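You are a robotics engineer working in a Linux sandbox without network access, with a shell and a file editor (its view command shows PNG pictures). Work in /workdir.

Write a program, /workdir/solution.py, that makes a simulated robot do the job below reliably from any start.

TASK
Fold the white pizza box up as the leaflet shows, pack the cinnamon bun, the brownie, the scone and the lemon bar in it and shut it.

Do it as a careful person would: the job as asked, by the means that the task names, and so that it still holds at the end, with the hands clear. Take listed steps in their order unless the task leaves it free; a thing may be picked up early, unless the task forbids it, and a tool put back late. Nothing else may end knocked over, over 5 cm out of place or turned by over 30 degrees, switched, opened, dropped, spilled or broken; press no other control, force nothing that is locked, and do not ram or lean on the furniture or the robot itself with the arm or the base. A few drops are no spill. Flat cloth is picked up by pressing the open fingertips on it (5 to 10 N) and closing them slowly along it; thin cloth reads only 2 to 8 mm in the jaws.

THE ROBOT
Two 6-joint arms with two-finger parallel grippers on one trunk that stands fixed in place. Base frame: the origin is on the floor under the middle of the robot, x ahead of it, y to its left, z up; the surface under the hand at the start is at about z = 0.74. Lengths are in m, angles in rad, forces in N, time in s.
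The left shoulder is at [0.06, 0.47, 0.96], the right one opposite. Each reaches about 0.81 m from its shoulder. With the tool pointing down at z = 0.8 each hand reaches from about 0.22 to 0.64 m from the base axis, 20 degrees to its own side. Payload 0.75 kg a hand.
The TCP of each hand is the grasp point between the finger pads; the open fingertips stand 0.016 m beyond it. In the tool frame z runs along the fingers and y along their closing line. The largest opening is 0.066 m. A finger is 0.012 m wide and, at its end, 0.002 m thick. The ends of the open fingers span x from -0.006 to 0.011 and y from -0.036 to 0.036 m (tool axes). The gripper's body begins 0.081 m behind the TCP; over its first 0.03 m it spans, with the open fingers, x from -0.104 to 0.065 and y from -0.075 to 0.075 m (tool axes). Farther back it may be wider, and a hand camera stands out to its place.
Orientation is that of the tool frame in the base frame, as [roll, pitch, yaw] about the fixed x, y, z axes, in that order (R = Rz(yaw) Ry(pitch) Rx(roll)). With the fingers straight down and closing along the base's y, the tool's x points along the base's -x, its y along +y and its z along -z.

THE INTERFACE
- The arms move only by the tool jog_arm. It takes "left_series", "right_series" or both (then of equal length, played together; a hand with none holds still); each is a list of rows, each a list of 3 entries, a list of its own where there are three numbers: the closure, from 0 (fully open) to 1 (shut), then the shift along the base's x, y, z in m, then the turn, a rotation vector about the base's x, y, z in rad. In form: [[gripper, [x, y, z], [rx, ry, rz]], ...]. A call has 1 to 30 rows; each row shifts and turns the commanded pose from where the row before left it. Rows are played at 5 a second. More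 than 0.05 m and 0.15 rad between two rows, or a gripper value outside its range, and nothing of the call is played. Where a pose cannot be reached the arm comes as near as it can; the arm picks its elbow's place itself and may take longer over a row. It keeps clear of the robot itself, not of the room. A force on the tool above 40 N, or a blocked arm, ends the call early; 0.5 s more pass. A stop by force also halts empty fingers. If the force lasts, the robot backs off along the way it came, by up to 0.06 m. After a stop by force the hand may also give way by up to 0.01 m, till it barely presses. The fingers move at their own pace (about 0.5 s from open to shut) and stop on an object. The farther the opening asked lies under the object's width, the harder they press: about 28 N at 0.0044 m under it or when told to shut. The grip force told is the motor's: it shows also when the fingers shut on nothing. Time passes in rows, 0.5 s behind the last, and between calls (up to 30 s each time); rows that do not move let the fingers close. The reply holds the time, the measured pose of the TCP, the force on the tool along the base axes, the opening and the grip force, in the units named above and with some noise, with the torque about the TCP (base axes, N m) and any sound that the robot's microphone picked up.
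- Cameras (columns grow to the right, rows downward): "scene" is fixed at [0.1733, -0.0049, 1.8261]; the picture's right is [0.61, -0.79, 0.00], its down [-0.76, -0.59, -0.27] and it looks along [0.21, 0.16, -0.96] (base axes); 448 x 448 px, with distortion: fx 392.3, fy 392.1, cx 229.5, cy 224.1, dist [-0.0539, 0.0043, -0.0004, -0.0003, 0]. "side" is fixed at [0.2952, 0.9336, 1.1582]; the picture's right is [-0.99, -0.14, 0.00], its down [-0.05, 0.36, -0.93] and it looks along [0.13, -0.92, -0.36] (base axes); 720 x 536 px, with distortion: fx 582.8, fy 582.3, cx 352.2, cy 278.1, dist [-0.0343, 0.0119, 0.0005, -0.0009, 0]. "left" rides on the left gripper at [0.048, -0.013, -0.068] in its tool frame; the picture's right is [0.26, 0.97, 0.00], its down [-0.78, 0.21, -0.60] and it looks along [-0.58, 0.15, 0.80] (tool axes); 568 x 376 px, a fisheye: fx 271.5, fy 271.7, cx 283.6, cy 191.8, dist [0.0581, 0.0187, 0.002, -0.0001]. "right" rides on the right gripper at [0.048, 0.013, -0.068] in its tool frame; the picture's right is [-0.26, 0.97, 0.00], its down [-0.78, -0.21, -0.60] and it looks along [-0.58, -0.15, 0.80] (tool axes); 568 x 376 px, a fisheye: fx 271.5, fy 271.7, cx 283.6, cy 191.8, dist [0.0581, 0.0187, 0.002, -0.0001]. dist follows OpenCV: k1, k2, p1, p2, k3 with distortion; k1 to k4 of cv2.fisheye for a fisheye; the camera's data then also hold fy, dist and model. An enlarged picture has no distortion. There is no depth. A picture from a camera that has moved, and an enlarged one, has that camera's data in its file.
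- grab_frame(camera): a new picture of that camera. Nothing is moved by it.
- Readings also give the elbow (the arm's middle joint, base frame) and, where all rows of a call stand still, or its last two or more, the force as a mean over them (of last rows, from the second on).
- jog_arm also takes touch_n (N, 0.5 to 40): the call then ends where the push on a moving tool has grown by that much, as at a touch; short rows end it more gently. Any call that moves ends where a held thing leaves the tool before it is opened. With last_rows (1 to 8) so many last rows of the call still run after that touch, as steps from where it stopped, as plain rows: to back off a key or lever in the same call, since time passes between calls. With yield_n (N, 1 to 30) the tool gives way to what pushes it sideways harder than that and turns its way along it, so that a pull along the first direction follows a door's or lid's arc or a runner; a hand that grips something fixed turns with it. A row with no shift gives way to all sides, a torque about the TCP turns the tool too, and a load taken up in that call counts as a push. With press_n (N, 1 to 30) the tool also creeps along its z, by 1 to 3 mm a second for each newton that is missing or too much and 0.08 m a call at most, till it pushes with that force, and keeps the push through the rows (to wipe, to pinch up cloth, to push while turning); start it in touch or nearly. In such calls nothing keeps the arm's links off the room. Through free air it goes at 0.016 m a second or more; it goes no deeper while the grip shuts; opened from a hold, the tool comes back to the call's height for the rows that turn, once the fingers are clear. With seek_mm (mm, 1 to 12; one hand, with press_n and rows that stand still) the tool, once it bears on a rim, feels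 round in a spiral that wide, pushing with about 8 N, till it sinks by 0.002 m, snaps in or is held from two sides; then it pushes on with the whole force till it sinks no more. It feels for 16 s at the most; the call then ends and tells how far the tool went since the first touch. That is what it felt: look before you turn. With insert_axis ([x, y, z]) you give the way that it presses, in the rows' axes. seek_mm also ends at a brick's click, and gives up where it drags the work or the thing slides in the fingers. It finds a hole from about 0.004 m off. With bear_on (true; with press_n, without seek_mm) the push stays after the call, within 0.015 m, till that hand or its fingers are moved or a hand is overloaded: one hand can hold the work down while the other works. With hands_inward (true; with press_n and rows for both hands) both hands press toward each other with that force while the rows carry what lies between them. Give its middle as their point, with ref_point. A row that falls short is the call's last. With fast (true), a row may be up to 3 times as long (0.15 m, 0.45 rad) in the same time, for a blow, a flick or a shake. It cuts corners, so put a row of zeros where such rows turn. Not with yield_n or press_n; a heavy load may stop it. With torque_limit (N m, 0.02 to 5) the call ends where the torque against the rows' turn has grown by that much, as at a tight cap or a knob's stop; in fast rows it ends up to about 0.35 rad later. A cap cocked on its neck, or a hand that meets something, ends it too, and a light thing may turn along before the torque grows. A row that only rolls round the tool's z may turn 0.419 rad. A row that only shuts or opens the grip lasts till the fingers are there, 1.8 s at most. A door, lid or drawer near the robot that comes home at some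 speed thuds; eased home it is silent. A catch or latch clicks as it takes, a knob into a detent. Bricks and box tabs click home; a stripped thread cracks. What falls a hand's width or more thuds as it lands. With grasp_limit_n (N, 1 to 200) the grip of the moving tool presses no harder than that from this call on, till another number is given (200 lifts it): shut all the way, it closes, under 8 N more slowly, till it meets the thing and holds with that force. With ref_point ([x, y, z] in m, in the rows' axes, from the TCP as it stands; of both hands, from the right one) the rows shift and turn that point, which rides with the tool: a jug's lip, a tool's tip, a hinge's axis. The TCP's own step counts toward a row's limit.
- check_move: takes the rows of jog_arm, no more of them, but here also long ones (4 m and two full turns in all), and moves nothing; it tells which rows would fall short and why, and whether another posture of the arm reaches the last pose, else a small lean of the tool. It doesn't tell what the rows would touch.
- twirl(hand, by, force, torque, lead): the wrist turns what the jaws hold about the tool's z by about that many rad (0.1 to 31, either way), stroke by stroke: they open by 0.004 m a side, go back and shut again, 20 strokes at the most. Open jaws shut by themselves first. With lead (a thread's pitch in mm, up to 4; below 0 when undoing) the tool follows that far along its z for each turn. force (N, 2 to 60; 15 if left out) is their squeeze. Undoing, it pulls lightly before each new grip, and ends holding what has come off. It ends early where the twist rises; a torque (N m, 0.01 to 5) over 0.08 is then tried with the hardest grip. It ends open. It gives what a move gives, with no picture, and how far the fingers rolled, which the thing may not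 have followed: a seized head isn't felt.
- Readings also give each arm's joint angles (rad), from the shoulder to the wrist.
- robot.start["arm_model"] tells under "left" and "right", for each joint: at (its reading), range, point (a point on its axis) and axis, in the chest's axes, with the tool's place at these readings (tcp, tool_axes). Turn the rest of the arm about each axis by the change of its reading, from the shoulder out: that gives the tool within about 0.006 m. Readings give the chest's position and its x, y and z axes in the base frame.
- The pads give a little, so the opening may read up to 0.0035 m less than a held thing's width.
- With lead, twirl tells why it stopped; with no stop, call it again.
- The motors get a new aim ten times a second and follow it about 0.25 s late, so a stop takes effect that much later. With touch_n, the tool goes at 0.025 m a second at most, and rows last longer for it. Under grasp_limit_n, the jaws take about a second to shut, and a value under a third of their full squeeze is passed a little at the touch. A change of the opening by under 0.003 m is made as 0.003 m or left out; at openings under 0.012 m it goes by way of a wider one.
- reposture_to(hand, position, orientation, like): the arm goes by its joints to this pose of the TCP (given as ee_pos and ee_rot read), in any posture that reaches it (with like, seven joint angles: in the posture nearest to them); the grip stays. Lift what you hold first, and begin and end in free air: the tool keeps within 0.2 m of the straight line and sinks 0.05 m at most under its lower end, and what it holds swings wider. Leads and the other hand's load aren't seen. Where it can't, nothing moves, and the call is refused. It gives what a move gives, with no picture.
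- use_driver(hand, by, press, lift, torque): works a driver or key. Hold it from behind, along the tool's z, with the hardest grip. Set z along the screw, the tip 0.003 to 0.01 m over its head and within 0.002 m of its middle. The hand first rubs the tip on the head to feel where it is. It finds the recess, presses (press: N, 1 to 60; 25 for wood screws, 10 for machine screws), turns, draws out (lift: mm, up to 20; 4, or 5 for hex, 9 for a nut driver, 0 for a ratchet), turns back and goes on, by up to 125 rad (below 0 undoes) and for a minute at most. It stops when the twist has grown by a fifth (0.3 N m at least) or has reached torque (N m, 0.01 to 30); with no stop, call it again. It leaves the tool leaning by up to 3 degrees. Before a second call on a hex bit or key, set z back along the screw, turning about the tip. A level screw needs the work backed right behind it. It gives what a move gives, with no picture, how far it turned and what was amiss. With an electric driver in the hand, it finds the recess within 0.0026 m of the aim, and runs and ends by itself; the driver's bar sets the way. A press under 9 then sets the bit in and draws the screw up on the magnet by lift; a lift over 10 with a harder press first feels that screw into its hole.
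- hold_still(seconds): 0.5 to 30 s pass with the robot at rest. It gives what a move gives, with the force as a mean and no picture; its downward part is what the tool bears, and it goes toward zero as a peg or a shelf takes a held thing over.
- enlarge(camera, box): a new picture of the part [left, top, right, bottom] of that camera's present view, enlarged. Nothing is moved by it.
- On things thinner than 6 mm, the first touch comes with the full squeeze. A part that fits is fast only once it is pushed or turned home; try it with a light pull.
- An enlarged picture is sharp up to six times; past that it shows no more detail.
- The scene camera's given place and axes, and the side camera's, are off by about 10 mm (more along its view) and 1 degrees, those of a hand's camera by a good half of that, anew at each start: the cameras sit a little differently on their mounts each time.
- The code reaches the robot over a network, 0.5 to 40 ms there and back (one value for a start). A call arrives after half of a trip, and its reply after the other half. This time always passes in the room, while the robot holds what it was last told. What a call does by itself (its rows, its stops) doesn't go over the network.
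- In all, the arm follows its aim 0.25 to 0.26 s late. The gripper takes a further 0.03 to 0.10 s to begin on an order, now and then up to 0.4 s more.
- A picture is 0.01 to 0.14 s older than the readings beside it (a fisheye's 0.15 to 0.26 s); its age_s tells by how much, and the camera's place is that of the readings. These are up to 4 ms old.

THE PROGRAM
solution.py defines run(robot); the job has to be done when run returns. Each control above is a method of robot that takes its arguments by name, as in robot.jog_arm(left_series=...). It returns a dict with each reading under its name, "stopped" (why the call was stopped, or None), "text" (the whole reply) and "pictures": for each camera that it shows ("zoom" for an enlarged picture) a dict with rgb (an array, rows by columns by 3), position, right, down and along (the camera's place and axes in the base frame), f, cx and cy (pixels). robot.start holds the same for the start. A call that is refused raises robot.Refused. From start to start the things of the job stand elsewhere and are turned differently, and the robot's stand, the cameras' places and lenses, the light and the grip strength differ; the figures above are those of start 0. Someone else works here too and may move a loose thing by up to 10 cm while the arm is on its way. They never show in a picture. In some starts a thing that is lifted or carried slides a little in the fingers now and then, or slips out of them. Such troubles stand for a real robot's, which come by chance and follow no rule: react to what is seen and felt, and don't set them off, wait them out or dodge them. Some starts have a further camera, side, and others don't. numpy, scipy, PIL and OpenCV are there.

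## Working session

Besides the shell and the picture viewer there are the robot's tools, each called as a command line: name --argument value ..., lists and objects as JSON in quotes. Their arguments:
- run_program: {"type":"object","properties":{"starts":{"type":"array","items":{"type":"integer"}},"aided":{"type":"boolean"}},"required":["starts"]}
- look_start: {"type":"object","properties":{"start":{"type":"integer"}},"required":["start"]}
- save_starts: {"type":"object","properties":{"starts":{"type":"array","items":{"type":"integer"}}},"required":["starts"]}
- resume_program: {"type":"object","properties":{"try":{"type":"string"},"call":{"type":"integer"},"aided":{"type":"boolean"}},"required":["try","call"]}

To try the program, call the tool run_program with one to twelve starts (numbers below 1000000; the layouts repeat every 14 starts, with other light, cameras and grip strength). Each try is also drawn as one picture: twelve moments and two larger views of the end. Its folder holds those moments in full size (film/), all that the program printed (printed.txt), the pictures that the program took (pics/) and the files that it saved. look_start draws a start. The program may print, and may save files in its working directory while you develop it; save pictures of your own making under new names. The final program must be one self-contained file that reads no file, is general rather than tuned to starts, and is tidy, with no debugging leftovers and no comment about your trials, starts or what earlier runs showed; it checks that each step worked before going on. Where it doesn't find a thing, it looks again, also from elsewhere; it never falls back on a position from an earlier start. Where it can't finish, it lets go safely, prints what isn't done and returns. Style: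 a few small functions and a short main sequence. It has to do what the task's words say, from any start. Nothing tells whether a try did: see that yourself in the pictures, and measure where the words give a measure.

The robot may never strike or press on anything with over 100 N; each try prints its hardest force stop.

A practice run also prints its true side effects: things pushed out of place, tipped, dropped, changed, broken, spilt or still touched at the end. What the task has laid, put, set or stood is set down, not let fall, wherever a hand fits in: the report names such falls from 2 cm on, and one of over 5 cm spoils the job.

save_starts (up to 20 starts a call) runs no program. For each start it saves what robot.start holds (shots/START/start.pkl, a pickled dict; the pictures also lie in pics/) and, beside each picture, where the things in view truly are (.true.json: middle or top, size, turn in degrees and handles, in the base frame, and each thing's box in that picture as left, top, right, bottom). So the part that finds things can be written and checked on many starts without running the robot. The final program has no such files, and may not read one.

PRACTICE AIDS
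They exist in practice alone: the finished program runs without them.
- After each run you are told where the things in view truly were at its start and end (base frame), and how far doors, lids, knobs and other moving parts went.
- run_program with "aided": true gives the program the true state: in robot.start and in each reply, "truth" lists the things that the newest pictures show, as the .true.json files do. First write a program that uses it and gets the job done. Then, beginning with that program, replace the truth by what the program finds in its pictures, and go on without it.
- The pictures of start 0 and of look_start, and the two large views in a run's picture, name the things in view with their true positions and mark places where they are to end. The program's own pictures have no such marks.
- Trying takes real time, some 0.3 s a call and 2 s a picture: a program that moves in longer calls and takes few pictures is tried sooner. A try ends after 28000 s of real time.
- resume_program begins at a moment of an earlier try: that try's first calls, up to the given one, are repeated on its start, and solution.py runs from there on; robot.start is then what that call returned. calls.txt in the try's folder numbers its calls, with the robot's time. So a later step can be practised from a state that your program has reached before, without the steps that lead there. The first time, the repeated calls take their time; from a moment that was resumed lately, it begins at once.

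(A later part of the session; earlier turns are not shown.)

```bash
cd /workdir; ls; wc -l src/*.py; cat src/a_base.py src/b_box.py
```

```text
dev
pics
runs
shots
solution.py
src
start0
tmp
   64 src/a_base.py
  108 src/b_box.py
  206 src/c_vision.py
  237 src/d_arms.py
  174 src/e_bot.py
  372 src/f_steps.py
  148 src/g_end.py
 1309 total
"""Fold the pizza box, pack the four pastries and shut the lid.

Lengths are in mm and forces in N. Angles are in degrees, except joint angles and rotation vectors.
In the box's own frame X runs across the tray, Y towards its front wall and Z up from the table.
"""
import copy
import re
from dataclasses import dataclass, field, replace

import cv2
import numpy as np
from scipy.optimize import differential_evolution, least_squares
from scipy.spatial.transform import Rotation

TABLE = 740.0
BOARD = 10.0
X, Y, Z = np.eye(3)


class Failed(Exception):
    """A step did not work and trying again did not help."""


def sin(degrees):
    return np.sin(np.radians(degrees))


def cos(degrees):
    return np.cos(np.radians(degrees))


def unit(vector):
    return np.asarray(vector, float) / np.linalg.norm(vector)


def wrap(angle, period=360):
    return (angle + period / 2) % period - period / 2


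def turn(vector):
    """The matrix of a rotation vector."""
    return cv2.Rodrigues(np.asarray(vector, float))[0]


def turn_vector(matrix):
    return Rotation.from_matrix(matrix).as_rotvec()


def yawed(degrees):
    return turn(np.radians(degrees) * Z)


def tool_axes(along, closing):
    """The tool frame with these directions of the fingers and of their closing line."""
    along = unit(along)
    closing = unit(closing - along * np.dot(closing, along))
    return np.c_[np.cross(closing, along), closing, along]


def leaning(x, y, closing=X):
    """Fingers down, but with their tips ahead towards X and Y by these angles."""
    return tool_axes([sin(x) / cos(x), sin(y) / cos(y), -1], closing)


# ---------------------------------------------------------------- the box

CARD = 3.0
NEAR, FAR = -1, 1
FRONT, BACK = 1, -1


def named(kind, side, end=None):
    return ' '.join([{NEAR: 'near', FAR: 'far'}[side]] + ([{FRONT: 'front', BACK: 'back'}[end]] if end else []) + [kind])


def blank_panels():
    """Each panel of the flat blank: its parent, its hinge's offset, its outward direction and its outline."""
    def mirrored(*half):
        return np.array([*half, *[(-x, y) for x, y in half[::-1]]])

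    panels = {
        'floor': (None, 0, Y, mirrored((76.6, 81.6), (76.6, -81.6))),
        'front': ('floor', 81.6, Y, mirrored((78.1, 132.6), (78.1, 81.6))),
        'rim': ('front', 132.6, Y, mirrored((73.7, 139.4), (73.7, 132.6))),
        'inner': ('rim', 139.4, Y, mirrored((24, 187.9), (27, 190.9), (57, 190.9), (60, 187.9), (70.9, 187.9),
                                            (73.7, 139.4))),
        'back': ('floor', 81.6, -Y, mirrored((76.6, -81.6), (76.6, -132.4))),
        'lid': ('back', 132.4, -Y, mirrored((72.4, -132.4), (72.4, -285))),
        'flap': ('lid', 285, -Y, mirrored((67.7, -285), (55.5, -329.4)))}
    wall = np.array([(76.6, 78.2), (127.6, 78.2), (127.6, -78.2), (76.6, -78.2)])
    ear = np.array([(79.7, 137.5), (115.6, 137.5), (125.7, 117.3), (125.7, 78.2), (79.7, 78.2)])
    wing = np.array([(72.4, -139.3), (80, -141.1), (88.5, -146.4), (96, -154.5), (105.5, -168.3), (115.1, -186.6),
                     (115.1, -263.3), (72.4, -280.1)])[::-1]
    for side in (NEAR, FAR):
        panels[named('side', side)] = ('floor', 76.6, side * X, (wall * (side, 1))[::side])
        panels[named('wing', side)] = ('lid', 72.2, side * X, (wing * (side, 1))[::-side])
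        for end in (FRONT, BACK):
            panels[named('ear', side, end)] = (named('side', side), 78.2, end * Y, (ear * (side, end))[::side * end])
    return panels


PANELS = blank_panels()


def on_blank(point):
    return any(cv2.pointPolygonTest(outline.astype('f4'), tuple(point), False) >= 0 for *_, outline in PANELS.values())


def edges_of(outline):
    """Start, run and outward normal of each edge of an outline."""
    run = np.roll(outline, -1, 0) - outline
    return outline, run, run[:, ::-1] * (-1, 1) / np.linalg.norm(run, axis=1)[:, None]


def blank_border():
    """Points along the upper edge of the flat blank's border, and their outward normals."""
    points, normals = [], []
    for *_, outline in PANELS.values():
        for start, run, normal in zip(*edges_of(outline)):
            length = np.linalg.norm(run)
            for point in [start + run * u / length for u in np.arange(3, length - 2, 4)]:
                if not any(on_blank(point + gap * normal) for gap in (1, 4, 8)):
                    points.append([*point, CARD])
                    normals.append([*normal, 0])
    return np.array(points), np.array(normals)


BORDER, BORDER_NORMALS = blank_border()
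CUT_EDGES = {name: [k for k, (start, run, normal) in enumerate(zip(*edges_of(outline)))
                    if not on_blank(start + run / 2 + 0.8 * normal)] for name, (*_, outline) in PANELS.items()}


class Box:
    """Where the box stands (x, y, yaw), how far it is tipped over its front edge and how its creases are bent."""

    def __init__(self, pose):
        self.pose = np.array(pose, float)
        self.tip = 0.0
        self.angle = dict.fromkeys(PANELS, 0.0)

    def altered(self, pose=None, **angles):
        other = Box(self.pose if pose is None else pose)
        other.tip = angles.pop('tip', self.tip)
        other.angle = {**self.angle, **angles}
        return other

    def axes(self):
        return yawed(self.pose[2]) @ turn(-np.radians(self.tip) * X)

    def world(self, points):
        edge = 83 * Y
        return (np.asarray(points) - edge) @ self.axes().T + yawed(self.pose[2]) @ edge + [*self.pose[:2], TABLE]

    def local(self, points):
        return (points - self.world([0, 0, 0])) @ self.axes()

    def frames(self):
        """For each panel, the rotation and shift that take the flat blank's points into the box's frame."""
        frames = {'floor': (np.eye(3), np.zeros(3))}
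        for name, (parent, offset, out, _) in PANELS.items():
            if parent:
                hinge = offset * out + CARD / 2 * Z
                bend = turn(np.radians(self.angle[name]) * np.array([out[1], -out[0], 0]))
                rotation, shift = frames[parent]
                frames[name] = rotation @ bend, rotation @ (hinge - bend @ hinge) + shift
        return frames

    def on(self, panel, point):
        rotation, shift = self.frames()[panel]
        return rotation @ point + shift
```

```bash
cd /workdir; cat src/c_vision.py
```

```text
# ---------------------------------------------------------------- vision

def blurred(image, sigma):
    return cv2.GaussianBlur(image.astype('f4'), (0, 0), sigma)


def sample(image, pixels):
    pixels = np.clip(pixels, -1e4, 1e4).astype('f4')
    return cv2.remap(image, pixels[..., 0], pixels[..., 1], cv2.INTER_LINEAR)


class View:
    """A picture and its camera. `card` is 1 on white card, -1 on anything coloured and 0 on the dark robot."""

    def __init__(self, picture):
        self.lens = picture
        self.eye = 1000 * np.array(picture['position'])
        self.axes = Rotation.from_matrix(np.c_[picture['right'], picture['down'], picture['along']]).as_matrix()
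        self.rgb = blurred(picture['rgb'], 0.7) + 6
        blue = self.rgb[..., 2]
        warmth = np.log(self.rgb[..., 0] / blue)
        white = np.percentile(warmth[blue > np.percentile(blue, 93)], 60)
        wood = (warmth > white + 0.3) & (warmth < white + 0.85)
        wood |= not wood.any()
        self.warmth = warmth - np.median(warmth[wood])
        card = np.clip(np.minimum(-0.24 - self.warmth, self.warmth + 0.95) / 0.1, -1, 1)
        self.card = np.minimum(card, np.clip((blue / np.median(blue[wood]) - 1.0) / 0.25, 0, 1))

    def project(self, points, error=np.zeros(6)):
        x, y, z = np.moveaxis((points - self.eye - error[:3]) @ turn(error[3:]) @ self.axes, -1, 0)
        lens, k, off = self.lens, self.lens.get('dist'), np.hypot(x, y) + 1e-9
        if lens.get('model') == 'fisheye':
            angle = np.arctan2(off, z)
            radius = angle * np.polyval([k[3], k[2], k[1], k[0], 1], np.minimum(angle, 1.3) ** 2)
        else:
            radius = off / np.maximum(z, 1)
            if k is not None:
                radius = radius * np.polyval([k[1], k[0], 1], np.minimum(radius, 1) ** 2)
        return np.stack([lens['cx'] + lens['f'] * radius * x / off,
                         lens['cy'] + lens.get('fy', lens['f']) * radius * y / off], -1)

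    def border_in_picture(self, points, outward, reach):
        """Where the card really ends near these border points: pixels, normals and which of them were found."""
        pixels = self.project(points)
        normals = (self.project(points + np.cross(outward, Z)) - pixels)[:, ::-1] * (1, -1)
        normals *= np.sign(np.sum(normals * (self.project(points + outward) - pixels), 1))[:, None]
        normals /= np.linalg.norm(normals, axis=1)[:, None] + 1e-9
        steps = np.arange(-reach - 3, reach + 3.1, 0.5)
        line = pixels[:, None] + steps[:, None] * normals[:, None]
        card, blue = sample(self.card, line), sample(self.rgb[..., 2], line)
        steps, drop = steps[6:-6], blue[:, 5:-7] - blue[:, 7:-5]
        strength = drop * (card[:, :-12] > 0.5) * (card[:, 12:] < -0.5) * np.exp(-0.5 * (steps / reach) ** 2)
        rows, best = np.arange(len(points)), np.clip(strength.argmax(1), 1, len(steps) - 2)
        before, peak, after = (drop[rows, best + k] for k in (-1, 0, 1))
        offset = steps[best] + np.clip(0.25 * (before - after) / (before - 2 * peak + after - 1e-6), -0.5, 0.5)
        return pixels + offset[:, None] * normals, normals, strength[rows, best] > 3

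    def align(self, box, reaches):
        """Correct the camera's place by the flat blank's border. Tells whether enough of that fits."""
        points, outward = box.world(BORDER), BORDER_NORMALS @ box.axes().T
        for reach in reaches:
            pixels, normals, found = self.border_in_picture(points, outward, reach)

            def misfit(error):
                across = np.sum((self.project(points[found], error) - pixels[found]) * normals[found], 1)
                return np.r_[across, error[:3] * 0.02, error[3:] * 10]

            fit = least_squares(misfit, np.zeros(6), loss='cauchy', f_scale=reach / 6, x_scale=[200] * 3 + [1] * 3, max_nfev=20)
            self.eye, self.axes = self.eye + fit.x[:3], turn(fit.x[3:]) @ self.axes
        fitting = outward[found][np.abs(fit.fun[:-6]) < 1]
        self.quality = len(fitting), found.sum(), np.linalg.eigvalsh(fitting.T @ fitting)[1], np.median(np.abs(fit.fun[:-6]))
        return len(fitting) > max(60, 0.8 * found.sum()) and np.linalg.eigvalsh(fitting.T @ fitting)[1] > 12


class Plan:
    """A square of a level plane as a view shows it, in steps of so many mm: x along the columns, y down the rows."""

    def __init__(self, view, centre, half, step):
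        self.view, self.step = view, step
        self.corner = np.array(centre, float) - [half, half, 0]
        y, x = np.mgrid[0:2 * half:step, 0:2 * half:step]
        self.points = self.corner + np.stack([x, y, 0 * x], -1)
        self.pixels = view.project(self.points)
        self.card = self.take(view.card)

    def take(self, image):
        return sample(image, self.pixels)

    def project(self, points):
        eye = self.view.eye
        rays = points - eye
        return (eye - self.corner + rays * (self.corner[2] - eye[2]) / np.minimum(rays[:, 2:], -5))[:, :2] / self.step

    def draw(self, box):
        """The box's white faces and, in black, its cut edges."""
        image = np.zeros(self.card.shape, 'u1')
        axes, origin, layers = box.axes(), box.world([0, 0, 0]), []
        for name, (rotation, shift) in box.frames().items():
            rotation = axes @ rotation
            under = PANELS[name][3] @ rotation[:, :2].T + axes @ shift + origin
            faces = np.array([under, under + CARD * rotation[:, 2]])
            layers.append((under[:, 2].mean(), name, faces, int(rotation[:, 2] @ (self.view.eye - under[0]) > 0)))
        for _, name, faces, seen in sorted(layers, key=lambda layer: layer[0]):
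            faces = np.round(16 * self.project(faces.reshape(-1, 3))).astype('i4').reshape(2, -1, 2)
            strips = np.stack([faces[0], np.roll(faces[0], -1, 0), np.roll(faces[1], -1, 0), faces[1]], 1)
            for k, strip in enumerate(strips):
                cv2.fillConvexPoly(image, strip, 0 if k in CUT_EDGES[name] else 1, cv2.LINE_8, 4)
            cv2.fillPoly(image, [faces[seen]], 1, cv2.LINE_8, 4)
        return image

    def support(self, box):
        """The area of card that the box explains, less what it wrongly covers."""
        return float(np.vdot(self.draw(box).astype('f4'), self.card)) * self.step ** 2

    def mismatch(self, box):
        """The share of the box's outline along which the picture contradicts it."""
        drawn = blurred(cv2.morphologyEx(self.draw(box), cv2.MORPH_CLOSE, np.ones((7, 7), 'u1')), 4 / self.step)
        band = (np.abs(drawn - 0.5) > 0.15) & (np.abs(drawn - 0.5) < 0.45)
        agreement = (np.sign(drawn - 0.5) * self.card)[band]
        return (np.sum(agreement < -0.5) + 30) / (np.sum(np.abs(agreement) > 0.5) + 30)


def search_box(view, box, half, yaws):
    """The box moved to where its outline fits best, within so many mm and among these yaws."""
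    plan = Plan(view, [*box.pose[:2], TABLE], half + 400, 5)
    matches = []
    for yaw in yaws:
        drawn = plan.draw(box.altered([*box.pose[:2], yaw])).astype('f4')
        pattern = drawn - 0.8 * cv2.dilate(drawn, np.ones((9, 9), 'u1'))
        margin = half // 5
        _, score, _, spot = cv2.minMaxLoc(cv2.matchTemplate(plan.card, pattern[margin:-margin, margin:-margin], cv2.TM_CCORR))
        matches.append((score, *(box.pose[:2] + 5 * (np.array(spot) - margin)), yaw))
    return box.altered(max(matches)[1:])


def fit_box(plan, box, ranges, slack=20):
    """Fit the box's pose, and the creases that have a range given, to the plan. What is hidden stays as expected."""
    expected = np.r_[box.pose, [np.clip(box.angle[name], low + 1, high - 1) for name, (low, high) in ranges.items()]]
    bounds = [(value - room, value + room) for value, room in zip(box.pose, (slack, slack, slack / 2))]

    def model(values):
        return box.altered(values[:3], **dict(zip(ranges, values[3:])))

    def cost(values):
        return np.abs(values - expected).sum() - plan.support(model(values))

    best = differential_evolution(cost, bounds + list(ranges.values()), x0=expected, popsize=7, maxiter=40,
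                                  mutation=(0.4, 0.9), tol=0, atol=4, seed=0, polish=False).x
    for k, (low, high) in enumerate(ranges.values(), 3):
        best = min([best] + [np.r_[best[:k], angle, best[k + 1:]] for angle in np.arange(low, high, 1.5)], key=cost)
    return model(best)


@dataclass
class Pastry:
    """`seen` is the height of the outline that shows, `period` the turn after which it looks the same."""
    name: str
    length: float
    width: float
    seen: float
    period: float
    spot: tuple


PASTRIES = [Pastry('cinnamon bun', 54, 54, 8, 0, (-27, -42)), Pastry('lemon bar', 56, 38, 17, 180, (35, -42)),
            Pastry('brownie', 48, 48, 12, 90, (-30, 25)), Pastry('scone', 49, 49, 23, 0, (30, 25))]


def pastry_patterns(pastry, yaw, step):
    """What the pastry's top looks like: on wood and, for the white lemon bar, on card too."""
    reach = int((pastry.length / 2 + 8) / step)
    y, x = step * np.mgrid[-reach:reach + 1, -reach:reach + 1]
    along, across = x * cos(yaw) + y * sin(yaw), y * cos(yaw) - x * sin(yaw)
    outside = (np.maximum(abs(along) - pastry.length / 2, abs(across) - pastry.width / 2) if pastry.period
               else np.hypot(x, y) - pastry.width / 2 + 2 * (pastry.name == 'scone'))
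    top, icing = (np.clip(0.5 - (outside + inset) / step, 0, 1).astype('f4') for inset in (0, 2.5))
    return [top - 2 * icing, top - icing] if pastry.name == 'lemon bar' else [top]


def find_pastry(view, pastry, centre, half, foot, step=1.5):
    """How well the pastry fits (up to 1), its foot's middle and its yaw, if it stands `foot` above the table."""
    plan = Plan(view, [*centre[:2], TABLE + foot + pastry.seen], half + 40, step)
    red, green, blue = np.moveaxis(np.log(np.maximum(plan.take(view.rgb), 6)), -1, 0)
    yellow = cv2.medianBlur(green - blue, 3)
    cocoa = cv2.morphologyEx(blurred(red - green - 0.6 * yellow, 1), cv2.MORPH_CLOSE, np.ones((5, 5), 'u1'))
    grain = blurred(np.abs(blurred(green, 1 / step) - blurred(green, 3 / step)), 6 / step)
    rimmed = (cv2.dilate(yellow, np.ones((int(50 / step),) * 2, 'u1')) - blurred(yellow, 7 / step)) / 0.3

    def stands_out(image):
        return (blurred(image, 7 / step) - blurred(image, 35 / step)) / 0.08

    image, likeness = {'cinnamon bun': (yellow, np.minimum(stands_out(yellow), grain / 0.015 - 1)),
                       'scone': (yellow, np.minimum(stands_out(yellow), 2 - grain / 0.015)),
                       'brownie': (cocoa, stands_out(cocoa) * 1.5),
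                       'lemon bar': (np.minimum(yellow, np.median(yellow) + 0.4), rimmed)}[pastry.name]
    matches = []
    for yaw in np.arange(0, pastry.period or 1, 5):
        for pattern in pastry_patterns(pastry, yaw, step):
            edge = len(pattern) // 2
            scores = cv2.matchTemplate(image, pattern, cv2.TM_CCOEFF_NORMED) * np.clip(likeness, 0, 1)[edge:-edge, edge:-edge]
            _, score, _, (column, row) = cv2.minMaxLoc(scores)
            matches.append((score, *plan.points[row + edge, column + edge, :2], yaw))
    score, x, y, yaw = max(matches)
    return score, np.array([x, y, TABLE + foot]), yaw
```

```bash
cd /workdir; cat src/d_arms.py src/e_bot.py
```

```text
# ---------------------------------------------------------------- the arms

HANDS = ('left', 'right')
UPPER_ARM, FOREARM, HAND = np.hypot(59.55, 300), 300, 199.7
CROOK = np.arctan2(59.55, 300)
TOOL_ON_WRIST = turn(np.pi / 2 * Y)
JOINT_RANGE = np.array([[-3.05, -1.815, 0.42, -3.05, -1.83, -3.05], [3.05, 1.2217, 3.1, 3.05, 2.199, 3.05]])
JOINT_FRICTION = np.array([3, 14, 11, 4, 3, 7]) * 1e-3  # rad by which a joint trails
JOINT_STIFFNESS = np.array([80, 220, 200, 65, 100, 30]) * 1e3  # N mm per rad
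JOINT_SAG = np.array([0, 2.7, 2.5, 15, 11, 0]) * 1e-6  # rad per N mm of the arm's own weight
FULL_OPENING = 66


@dataclass
class Aim:
    """Where a fingertip (-1 or 1, or 0 for midway between them) is to be, and the force that it is to exert."""
    point: np.ndarray
    axes: np.ndarray
    opening: float = 0
    finger: float = 0
    force: np.ndarray = field(default_factory=lambda: np.zeros(3))

    def lever(self):
        return self.axes @ [4, self.finger * self.opening / 2, 16]

    def tcp(self):
        return self.point - self.lever()

    def toward(self, other, share):
        blend = {name: getattr(self, name) + share * (getattr(other, name) - getattr(self, name))
                 for name in ('point', 'opening', 'finger', 'force')}
        return Aim(axes=turn(share * turn_vector(other.axes @ self.axes.T)) @ self.axes, **blend)

    def moved(self, shift):
        return Aim(self.point + shift, self.axes, self.opening, self.finger)


def aim(box, point, axes, opening=0, finger=0, force=(0, 0, 0)):
    """An aim given in the box's frame. Its height is that of the fingertip's lowest corner."""
    corner = 5.5 * abs(axes[2, 0]) + 1.5 * abs(axes[2, 1])
    return Aim(box.world(point + corner * Z), box.axes() @ axes, opening, finger, yawed(box.pose[2]) @ force)


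class Arm:
    """One arm's kinematics. `errors` are its joints' offsets, its shoulder's shift and turn, and its camera's."""

    def __init__(self, name, reply):
        self.name, self.side = name, 1 if name == 'left' else -1
        self.shoulder = np.array([60, 470 * self.side, 960.0])
        self.signs = np.array([-1, 1, 1, -1, 1, -1]) if name == 'left' else np.ones(6)
        self.errors, self.heading = np.zeros(18), np.zeros(6)
        self.read(reply)
        self.restart(self.joints, self.opening)

    def read(self, reply):
        self.joints = np.delete(reply[self.name + '_joint angles'], 2) * self.signs
        self.opening = 1000 * reply[self.name + '_opening']
        self.load = np.r_[reply[self.name + '_contact_force'], 1000 * np.array(reply[self.name + '_torque'])]

    def restart(self, commanded, opening):
        """Go on from where the arm is, with these joint angles as the robot's last command."""
        self.commanded, self.wanted, self.sent = self.chain(commanded)[:2], self.joints, self.joints
        tcp, axes = self.tool(self.joints)
        self.aim = Aim(tcp + axes @ [4, 0, 16], axes, opening)

    def chain(self, joints):
        """The nominal TCP and tool axes, and a point on each joint's axis and its direction."""
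        waist = turn(joints[0] * Z)
        elbow = self.shoulder + waist @ turn((joints[1] + CROOK) * Y) @ Z * UPPER_ARM
        forearm = waist @ turn((joints[1] + joints[2] - np.pi / 2) * Y)
        wrist = elbow + forearm[:, 0] * FOREARM
        bent = forearm @ turn(joints[3] * X) @ turn(joints[4] * Y)
        axes = bent @ turn(joints[5] * X) @ TOOL_ON_WRIST
        return (wrist + axes[:, 2] * HAND, axes, np.array([self.shoulder, self.shoulder, elbow, wrist, wrist, wrist]),
                np.array([Z, waist[:, 1], waist[:, 1], forearm[:, 0], bent[:, 1], bent[:, 0]]))

    def tool(self, joints):
        """The true TCP and tool axes at these readings."""
        tcp, axes, *_ = self.chain(joints + self.errors[:6])
        lean = turn(self.errors[9:12])
        return self.shoulder + self.errors[6:9] + lean @ (tcp - self.shoulder), lean @ axes

    def camera(self, joints, eye, axes):
        """The true place and axes of the hand's camera, from those that are given at these readings."""
        (given_tcp, given, *_), (tcp, true) = self.chain(joints), self.tool(joints)
        return (tcp + true @ (given.T @ (eye - given_tcp) + self.errors[12:15]),
                true @ turn(self.errors[15:]) @ given.T @ axes)

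    def solve(self, goal):
        """The joint readings that meet the aim, or None."""
        lean = turn(self.errors[9:12])
        axes = lean.T @ goal.axes
        wrist = lean.T @ (goal.tcp() - self.shoulder - self.errors[6:9]) - axes[:, 2] * HAND
        span = np.linalg.norm(wrist)
        if not 50 < span < UPPER_ARM + FOREARM:
            return None
        waist = np.arctan2(wrist[1], wrist[0])
        lift = np.arccos(wrist[2] / span) - np.arccos((UPPER_ARM ** 2 + span ** 2 - FOREARM ** 2) / (2 * UPPER_ARM * span)) - CROOK
        elbow = np.arccos((span ** 2 - UPPER_ARM ** 2 - FOREARM ** 2) / (2 * UPPER_ARM * FOREARM)) + CROOK
        rest = (turn(waist * Z) @ turn((lift + elbow - np.pi / 2) * Y)).T @ axes @ TOOL_ON_WRIST.T
        joints = np.array([waist, lift, elbow, np.arctan2(rest[1, 0], -rest[2, 0]), np.arccos(np.clip(rest[0, 0], -1, 1)),
                           np.arctan2(rest[0, 1], rest[0, 2])]) - self.errors[:6]
        return joints if (joints > JOINT_RANGE[0]).all() and (joints < JOINT_RANGE[1]).all() else None

    def reaches(self, *goals):
        return all(self.solve(goal) is not None for goal in goals)

    def give(self, joints, force, torque):
        """How far the joints give way under a load at the TCP, and under the arm's own weight."""
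        tcp, axes, points, lines = self.chain(joints)
        masses = [(points[1] + points[2]) / 2, (points[2] + points[3]) / 2, points[3] + axes @ [-20, 0, 100]]
        weight = sum(np.cross(lines, mass - points)[:, 2] * (np.arange(6) < borne) * newtons
                     for mass, borne, newtons in zip(masses, (2, 4, 6), (7.85, 8.83, 8.34)))
        return (np.cross(lines, tcp - points) @ force + lines @ torque) / JOINT_STIFFNESS, JOINT_SAG * weight

    def command(self, joints, goal):
        """The pose to ask for, so that in spite of friction and sag the arm comes to these joint angles."""
        push, sag = self.give(joints, goal.force, np.cross(goal.lever(), goal.force))
        self.heading = np.clip(self.heading + (joints + push - self.sent) / 0.001, -1, 1)
        self.wanted, self.sent, self.aim = joints, joints + push, goal
        return self.chain(self.sent + sag + JOINT_FRICTION * self.heading)[:2]

    def command_in_force(self):
        """A stop changes the robot's command; the load on the motors tells what it has become."""
        return self.joints + sum(self.give(self.joints, -self.load[:3], -self.load[3:]))

    def lag(self):
        """Where the fingertip is, from where it should be."""
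        tcp, axes = self.tool(self.joints)
        return tcp + replace(self.aim, axes=axes).lever() - self.aim.point

    def aside(self):
        return Aim(np.array([240, 450 * self.side, TABLE + 290]), leaning(6, 0), self.aim.opening)


class Arms:
    """Moves both arms through aims."""

    def __init__(self, robot):
        self.robot = robot
        self.arms = {hand: Arm(hand, robot.start) for hand in HANDS}
        self.left, self.right = self.arms.values()

    def call(self, control, **arguments):
        reply = getattr(self.robot, control)(**arguments)
        for arm in self.arms.values():
            arm.read(reply)
        return reply

    def wait(self, seconds):
        self.call('hold_still', seconds=seconds)

    def joints_for(self, hand, goal):
        joints = self.arms[hand].solve(goal)
        if joints is None:
            raise Failed(f'the {hand} hand cannot reach {goal.point.round()}')
        return joints

    def reposture(self, hand, goal):
        """Go by the robot's own planning; afterwards its command is known exactly."""
        arm, joints = self.arms[hand], self.joints_for(hand, goal)
        tcp, axes, *_ = arm.chain(joints)
        self.call('reposture_to', hand=hand, position=(tcp / 1000).tolist(), like=np.insert(joints * arm.signs, 2, 0).tolist(),
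                  orientation=Rotation.from_matrix(axes).as_euler('xyz').tolist())
        arm.restart(joints, arm.aim.opening)

    def rows_to(self, poses):
        """The rows that take each hand's command to its next pose."""
        moves = {hand: (tcp - self.arms[hand].commanded[0], turn_vector(axes @ self.arms[hand].commanded[1].T))
                 for hand, (tcp, axes, _) in poses.items()}
        count = 1 + int(max(max(np.linalg.norm(shift) / 49, np.linalg.norm(spin) / 0.147) for shift, spin in moves.values()))
        row = {}
        for hand, (shift, spin) in moves.items():
            *self.arms[hand].commanded, opening = poses[hand]
            row[hand + '_series'] = [float(np.clip(1 - opening / FULL_OPENING, 0, 1)),
                                     (shift / count / 1000).tolist(), (spin / count).tolist()]
        return [row] * count

    def play(self, steps, grip=None):
        """Send the steps. Card that leaves the fingers only interrupts them; any other stop is a failure."""
        poses = [{hand: (*self.arms[hand].command(joints, goal), goal.opening) for hand, (joints, goal) in step.items()}
                 for step in steps]
        while poses:
            rows, done = [], []
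            while len(set(done)) < len(poses) and len(rows) < 26:
                rows += self.rows_to(poses[len(set(done))])
                done += [len(set(done))] * (len(rows) - len(done))
            series = {key: [row[key] for row in rows] for key in rows[0]}
            reply = self.call('jog_arm', **series, **({'grasp_limit_n': grip} if grip else {}))
            if not reply['stopped']:
                poses = poses[done[-1] + 1:]
                continue
            idle = {hand: (*arm.commanded, arm.aim.opening) for hand, arm in self.arms.items()}
            row = re.search(r'row (\d+)', reply['text'])
            self.wait(1)
            for arm in self.arms.values():
                arm.commanded = arm.chain(arm.command_in_force())[:2]
            if 'left the tool' not in reply['stopped'] or not row:
                for arm in self.arms.values():
                    arm.restart(arm.command_in_force(), arm.aim.opening)
                raise Failed(reply['stopped'])
            poses = [{**idle, **pose} for pose in poses[done[min(int(row[1]), len(done)) - 1]:]]

    def go(self, speed=100, spin=0.7, grip=None, **ways):
        """Move the named hands together, straight from aim to aim, at up to these mm/s and rad/s."""
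        ways = {hand: way if isinstance(way, list) else [way] for hand, way in ways.items()}
        steps, starts = [], {hand: self.arms[hand].aim for hand in ways}
        for k in range(max(map(len, ways.values()))):
            ends = {hand: way[min(k, len(way) - 1)] for hand, way in ways.items()}
            count = int(np.ceil(max(max(5 * np.linalg.norm(end.tcp() - start.tcp()) / speed,
                                        5 * np.linalg.norm(turn_vector(end.axes @ start.axes.T)) / spin,
                                        abs(end.opening - start.opening) / 22, np.linalg.norm(end.force - start.force) / 5, 0.5)
                                    for start, end in zip(starts.values(), ends.values()))))
            for share in np.arange(1, count + 1) / count:
                goals = {hand: starts[hand].toward(end, share) for hand, end in ends.items()}
                steps.append({hand: (self.joints_for(hand, goal), goal) for hand, goal in goals.items()})
            starts = ends
        self.play(steps, grip)

    def swing(self, **goals):
        """Move the named hands through free air, evenly in each joint."""
        ways = {hand: (self.arms[hand].wanted, self.joints_for(hand, goal)) for hand, goal in goals.items()}
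        count = 2 + int(max(max(np.abs(end - start).max() / 0.12,
                                np.linalg.norm(goals[hand].tcp() - self.arms[hand].aim.tcp()) / 40)
                            for hand, (start, end) in ways.items()))
        self.play([{hand: (start + share * (end - start), goals[hand]) for hand, (start, end) in ways.items()}
                   for share in np.arange(1, count + 1) / count])

    def rise(self, *hands, height=80):
        """Stop pushing and go straight up to at least this height over the table."""
        now = {hand: self.arms[hand].aim for hand in hands}
        self.go(150, **{hand: [at.moved(0), at.moved(max(0, TABLE + height - at.point[2]) * Z)] for hand, at in now.items()})

    def step_aside(self, *hands):
        self.swing(**{hand: self.arms[hand].aside() for hand in hands})


# ---------------------------------------------------------------- finding things and calibrating

SHOTS = {  # fingertips in the blank's frame, lean towards X and Y, direction of the closing line
    'left': [((60, 150, 100), 10, -15, -60), ((50, 260, 120), 15, -10, -30), ((0, 320, 140), 0, 0, 0),
             ((0, 190, 100), 0, -10, 0), ((-20, 120, 90), -10, -30, 0), ((-60, 250, 110), -10, -10, 35),
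             ((-70, 140, 100), 12, 0, 90), ((-60, 130, 110), 0, -27, 90), ((-30, 110, 110), 0, -20, 140),
             ((0, 80, 100), 0, -40, 180)],
    'right': [((70, -20, 100), -7, 10, 0), ((0, 40, 110), 0, 15, 0), ((-70, -20, 100), 7, 0, 0),
              ((0, -150, 100), 0, 15, 0), ((20, -200, 110), 30, 0, -20), ((0, -150, 120), 0, 45, 0),
              ((-50, -40, 120), 0, 40, 90), ((-70, -220, 110), 0, 15, 90), ((-20, -230, 110), -25, 0, 130),
              ((0, -260, 110), 0, 0, 170)]}


class Bot(Arms):
    """The arms, the scene camera and what is known of the box and of what stands around it."""

    def __init__(self, robot):
        super().__init__(robot)
        self.scene = View(robot.start['pictures']['scene'])
        self.box = Box([400, -50, 0])
        self.board = np.array([400, 150])
        self.obstacles = None

    def aim(self, *arguments, **more):
        return aim(self.box, *arguments, **more)

    def scene_view(self, centre=None, size=0):
        """A picture of the scene camera: all of it, or enlarged to about this size around a point."""
        if centre is None:
            picture = self.call('grab_frame', camera='scene')['pictures']['scene']
        else:
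            limits = np.array(self.scene.rgb.shape[1::-1])
            half = np.minimum(size / 2 * self.scene.lens['f'] / np.linalg.norm(centre - self.scene.eye), limits / 2)
            middle = np.clip(self.scene.project(centre), half, limits - half)
            frame = np.r_[middle - half, middle + half].astype(int).tolist()
            picture = self.call('enlarge', camera='scene', box=frame)['pictures']['zoom']
        view = View(picture)
        view.eye, view.axes = self.scene.eye, self.scene.axes
        return view

    def hand_view(self, hand):
        """A picture of a hand's camera, with its corrected place, and the place that was given."""
        view, arm = View(self.call('grab_frame', camera=hand)['pictures'][hand]), self.arms[hand]
        given = arm.joints, view.eye, view.axes
        view.eye, view.axes = arm.camera(*given)
        return view, given

    def look(self, ranges={}, slack=20, **expected):
        """Measure the box anew, and the creases that have a range given. Tells how far it had moved."""
        before = self.box = self.box.altered(**expected)
        corners = before.world([before.on('flap', [0, -329, 0]), before.on('inner', [0, 190, 0]), [0, 90, 0], [0, -90, 0]])
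        middle, size = (corners.min(0) + corners.max(0)) / 2, np.linalg.norm(np.ptp(corners, axis=0)) / 2 + 170
        for search in (False, True):
            if search:
                self.box = search_box(self.scene_view(), before, 180, before.pose[2] + np.arange(-60, 61, 5))
            view = self.scene_view(middle + [*(self.box.pose - before.pose)[:2], 0], size + 110)
            plan = Plan(view, self.box.world([0, before.local(middle)[1], 0]), size, 1.2)
            self.box = fit_box(plan, self.box, ranges, slack)
            if plan.mismatch(self.box) < 0.25:
                return np.linalg.norm((self.box.pose - before.pose) * (1, 1, 2))
        self.box = before
        raise Failed('the box does not look as it should')

    def confirm(self, ranges={}):
        """A last look, with the hands about to touch the box."""
        if self.look(ranges) > 20:
            raise Failed('the box has been moved')

    def angle(self, crease):
        return self.box.angle[crease]


def find_blank(bot):
    """Clear the view, find the flat blank and correct the scene camera's height and tilt by it."""
    for hand, arm in bot.arms.items():
        bot.reposture(hand, arm.aside())
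    bot.box = search_box(bot.scene_view(), Box([400, -50, 0]), 300, range(-180, 180, 5))
    middle = bot.box.world([0, -70, 0])
    view = bot.scene_view(middle, 620)
    bot.box = fit_box(Plan(view, middle, 310, 1.5), bot.box, {})
    if not view.align(bot.box, (6, 3, 2)):
        return False
    bot.scene.eye, bot.scene.axes = view.eye, view.axes
    return True


def fit_arms(bot, shots):
    """Fit the arms' errors, and the scene camera's place along the table, to the hand cameras' pictures."""
    spread = np.r_[25, 25, 0.02, np.tile(np.repeat([0.1, 0.1, 10, 0.02, 8, 0.015], 3), 2)]
    origin = bot.box.world([0, 0, 0])

    def misfit(scaled):
        values = scaled * spread
        bot.left.errors, bot.right.errors = values[3:].reshape(2, -1)
        spin, rows = turn(values[2] * Z), [scaled]
        for arm, given, view in shots:
            eye, axes = arm.camera(*given)
            twist = turn_vector(spin @ view.axes @ axes.T)
            shift = origin + spin @ (view.eye - origin) + [*values[:2], 0] - eye
            rows += [shift + np.cross(twist, 90 * axes[:, 2]), 100 * twist]
        return np.concatenate(rows)

    fit = least_squares(misfit, np.zeros(len(spread)), loss='soft_l1', f_scale=2, max_nfev=15)
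    residual = misfit(fit.x)[len(spread):]
    x, y, spin = (fit.x * spread)[:3]
    bot.scene.eye = origin + turn(spin * Z) @ (bot.scene.eye - origin) + [x, y, 0]
    bot.scene.axes = turn(spin * Z) @ bot.scene.axes
    bot.box.pose += [x, y, np.degrees(spin)]
    return np.sqrt(np.mean(residual ** 2))


def calibrate(bot):
    """Look at the flat blank from many poses of each hand, to learn where the fingertips truly are."""
    bot.step_aside(*HANDS)
    bot.look()
    shots = []
    for hand, arm in bot.arms.items():
        for point, lean_x, lean_y, closing in SHOTS[hand]:
            goal = bot.aim(point, leaning(lean_x, lean_y, yawed(closing) @ X), FULL_OPENING)
            if arm.reaches(goal):
                bot.swing(**{hand: goal})
                view, given = bot.hand_view(hand)
                if view.align(bot.box, (50, 25, 12, 6, 3, 2)):
                    shots.append((arm, given, view))
        bot.step_aside(hand)
        if sum(shot[0] is arm for shot in shots) < 5:
            return False
    return bot.look() < 2.5 and fit_arms(bot, shots) < 2


def find_pastries(bot):
    """Each pastry's score, foot and yaw, from a picture of where the board was seen, or else of the whole table."""
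    for centre, half in ((bot.board, 190), (None, 190)):
        if centre is None:
            centre = find_pastry(bot.scene_view(), PASTRIES[2], [450, 50], 500, BOARD, 2.5)[1][:2]
        view = bot.scene_view(np.r_[centre, TABLE], 2 * half + 60)
        found = {pastry.name: find_pastry(view, pastry, centre, half, BOARD) for pastry in PASTRIES}
        if min(score for score, *_ in found.values()) > 0.55:
            break
    return found


def survey(bot):
    """Map how far each spot of the table is from the things that stand on it."""
    bot.step_aside(*HANDS)
    bot.look()
    plan = Plan(bot.scene_view(), [450, 0, TABLE], 700, 4)
    feet = np.array([foot for score, foot, _ in find_pastries(bot).values() if score > 0.55])
    if len(feet) < len(PASTRIES):
        return False
    bot.board = feet[:, :2].mean(0)
    taken = ((plan.card > 0.3) | (plan.take(plan.view.warmth) < -0.9)) & (plan.points[..., 0] > 250)
    taken &= cv2.dilate(plan.draw(bot.box), np.ones((7, 7), 'u1')) == 0
    taken = cv2.morphologyEx(taken.astype('u1'), cv2.MORPH_OPEN, np.ones((5, 5), 'u1'))
    middle, size, angle = cv2.minAreaRect(plan.project(feet).astype('f4'))
    cv2.fillConvexPoly(taken, cv2.boxPoints((middle, tuple(np.add(size, 80 / plan.step)), angle)).round().astype('i4'), 1)
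    room = cv2.distanceTransform(1 - taken, cv2.DIST_L2, 5) - cv2.distanceTransform(taken, cv2.DIST_L2, 5)
    bot.obstacles = plan, room * plan.step
    return True


def free_place(bot, best, outline):
    """The pose nearest to the one that suits the arms best, at which this outline keeps clear of other things."""
    plan, room = bot.obstacles
    starts, runs, _ = edges_of(np.array(outline, float))
    points = (starts + np.linspace(0, 1, 12)[:, None, None] * runs).reshape(-1, 2)
    offsets = np.mgrid[-30:31:5, -70:71:5, -15:16:3].reshape(3, -1).T
    x, y, yaw = (offsets + best).T[..., None]
    spots = np.stack([x + points[:, 0] * cos(yaw) - points[:, 1] * sin(yaw),
                      y + points[:, 0] * sin(yaw) + points[:, 1] * cos(yaw)], -1)
    overlap = np.maximum(0, -sample(room, (spots - plan.corner[:2]) / plan.step).min(1))
    return best + offsets[np.argmin(np.sum((offsets / (15, 35, 8)) ** 2, 1) + (overlap / 4) ** 2)]
```

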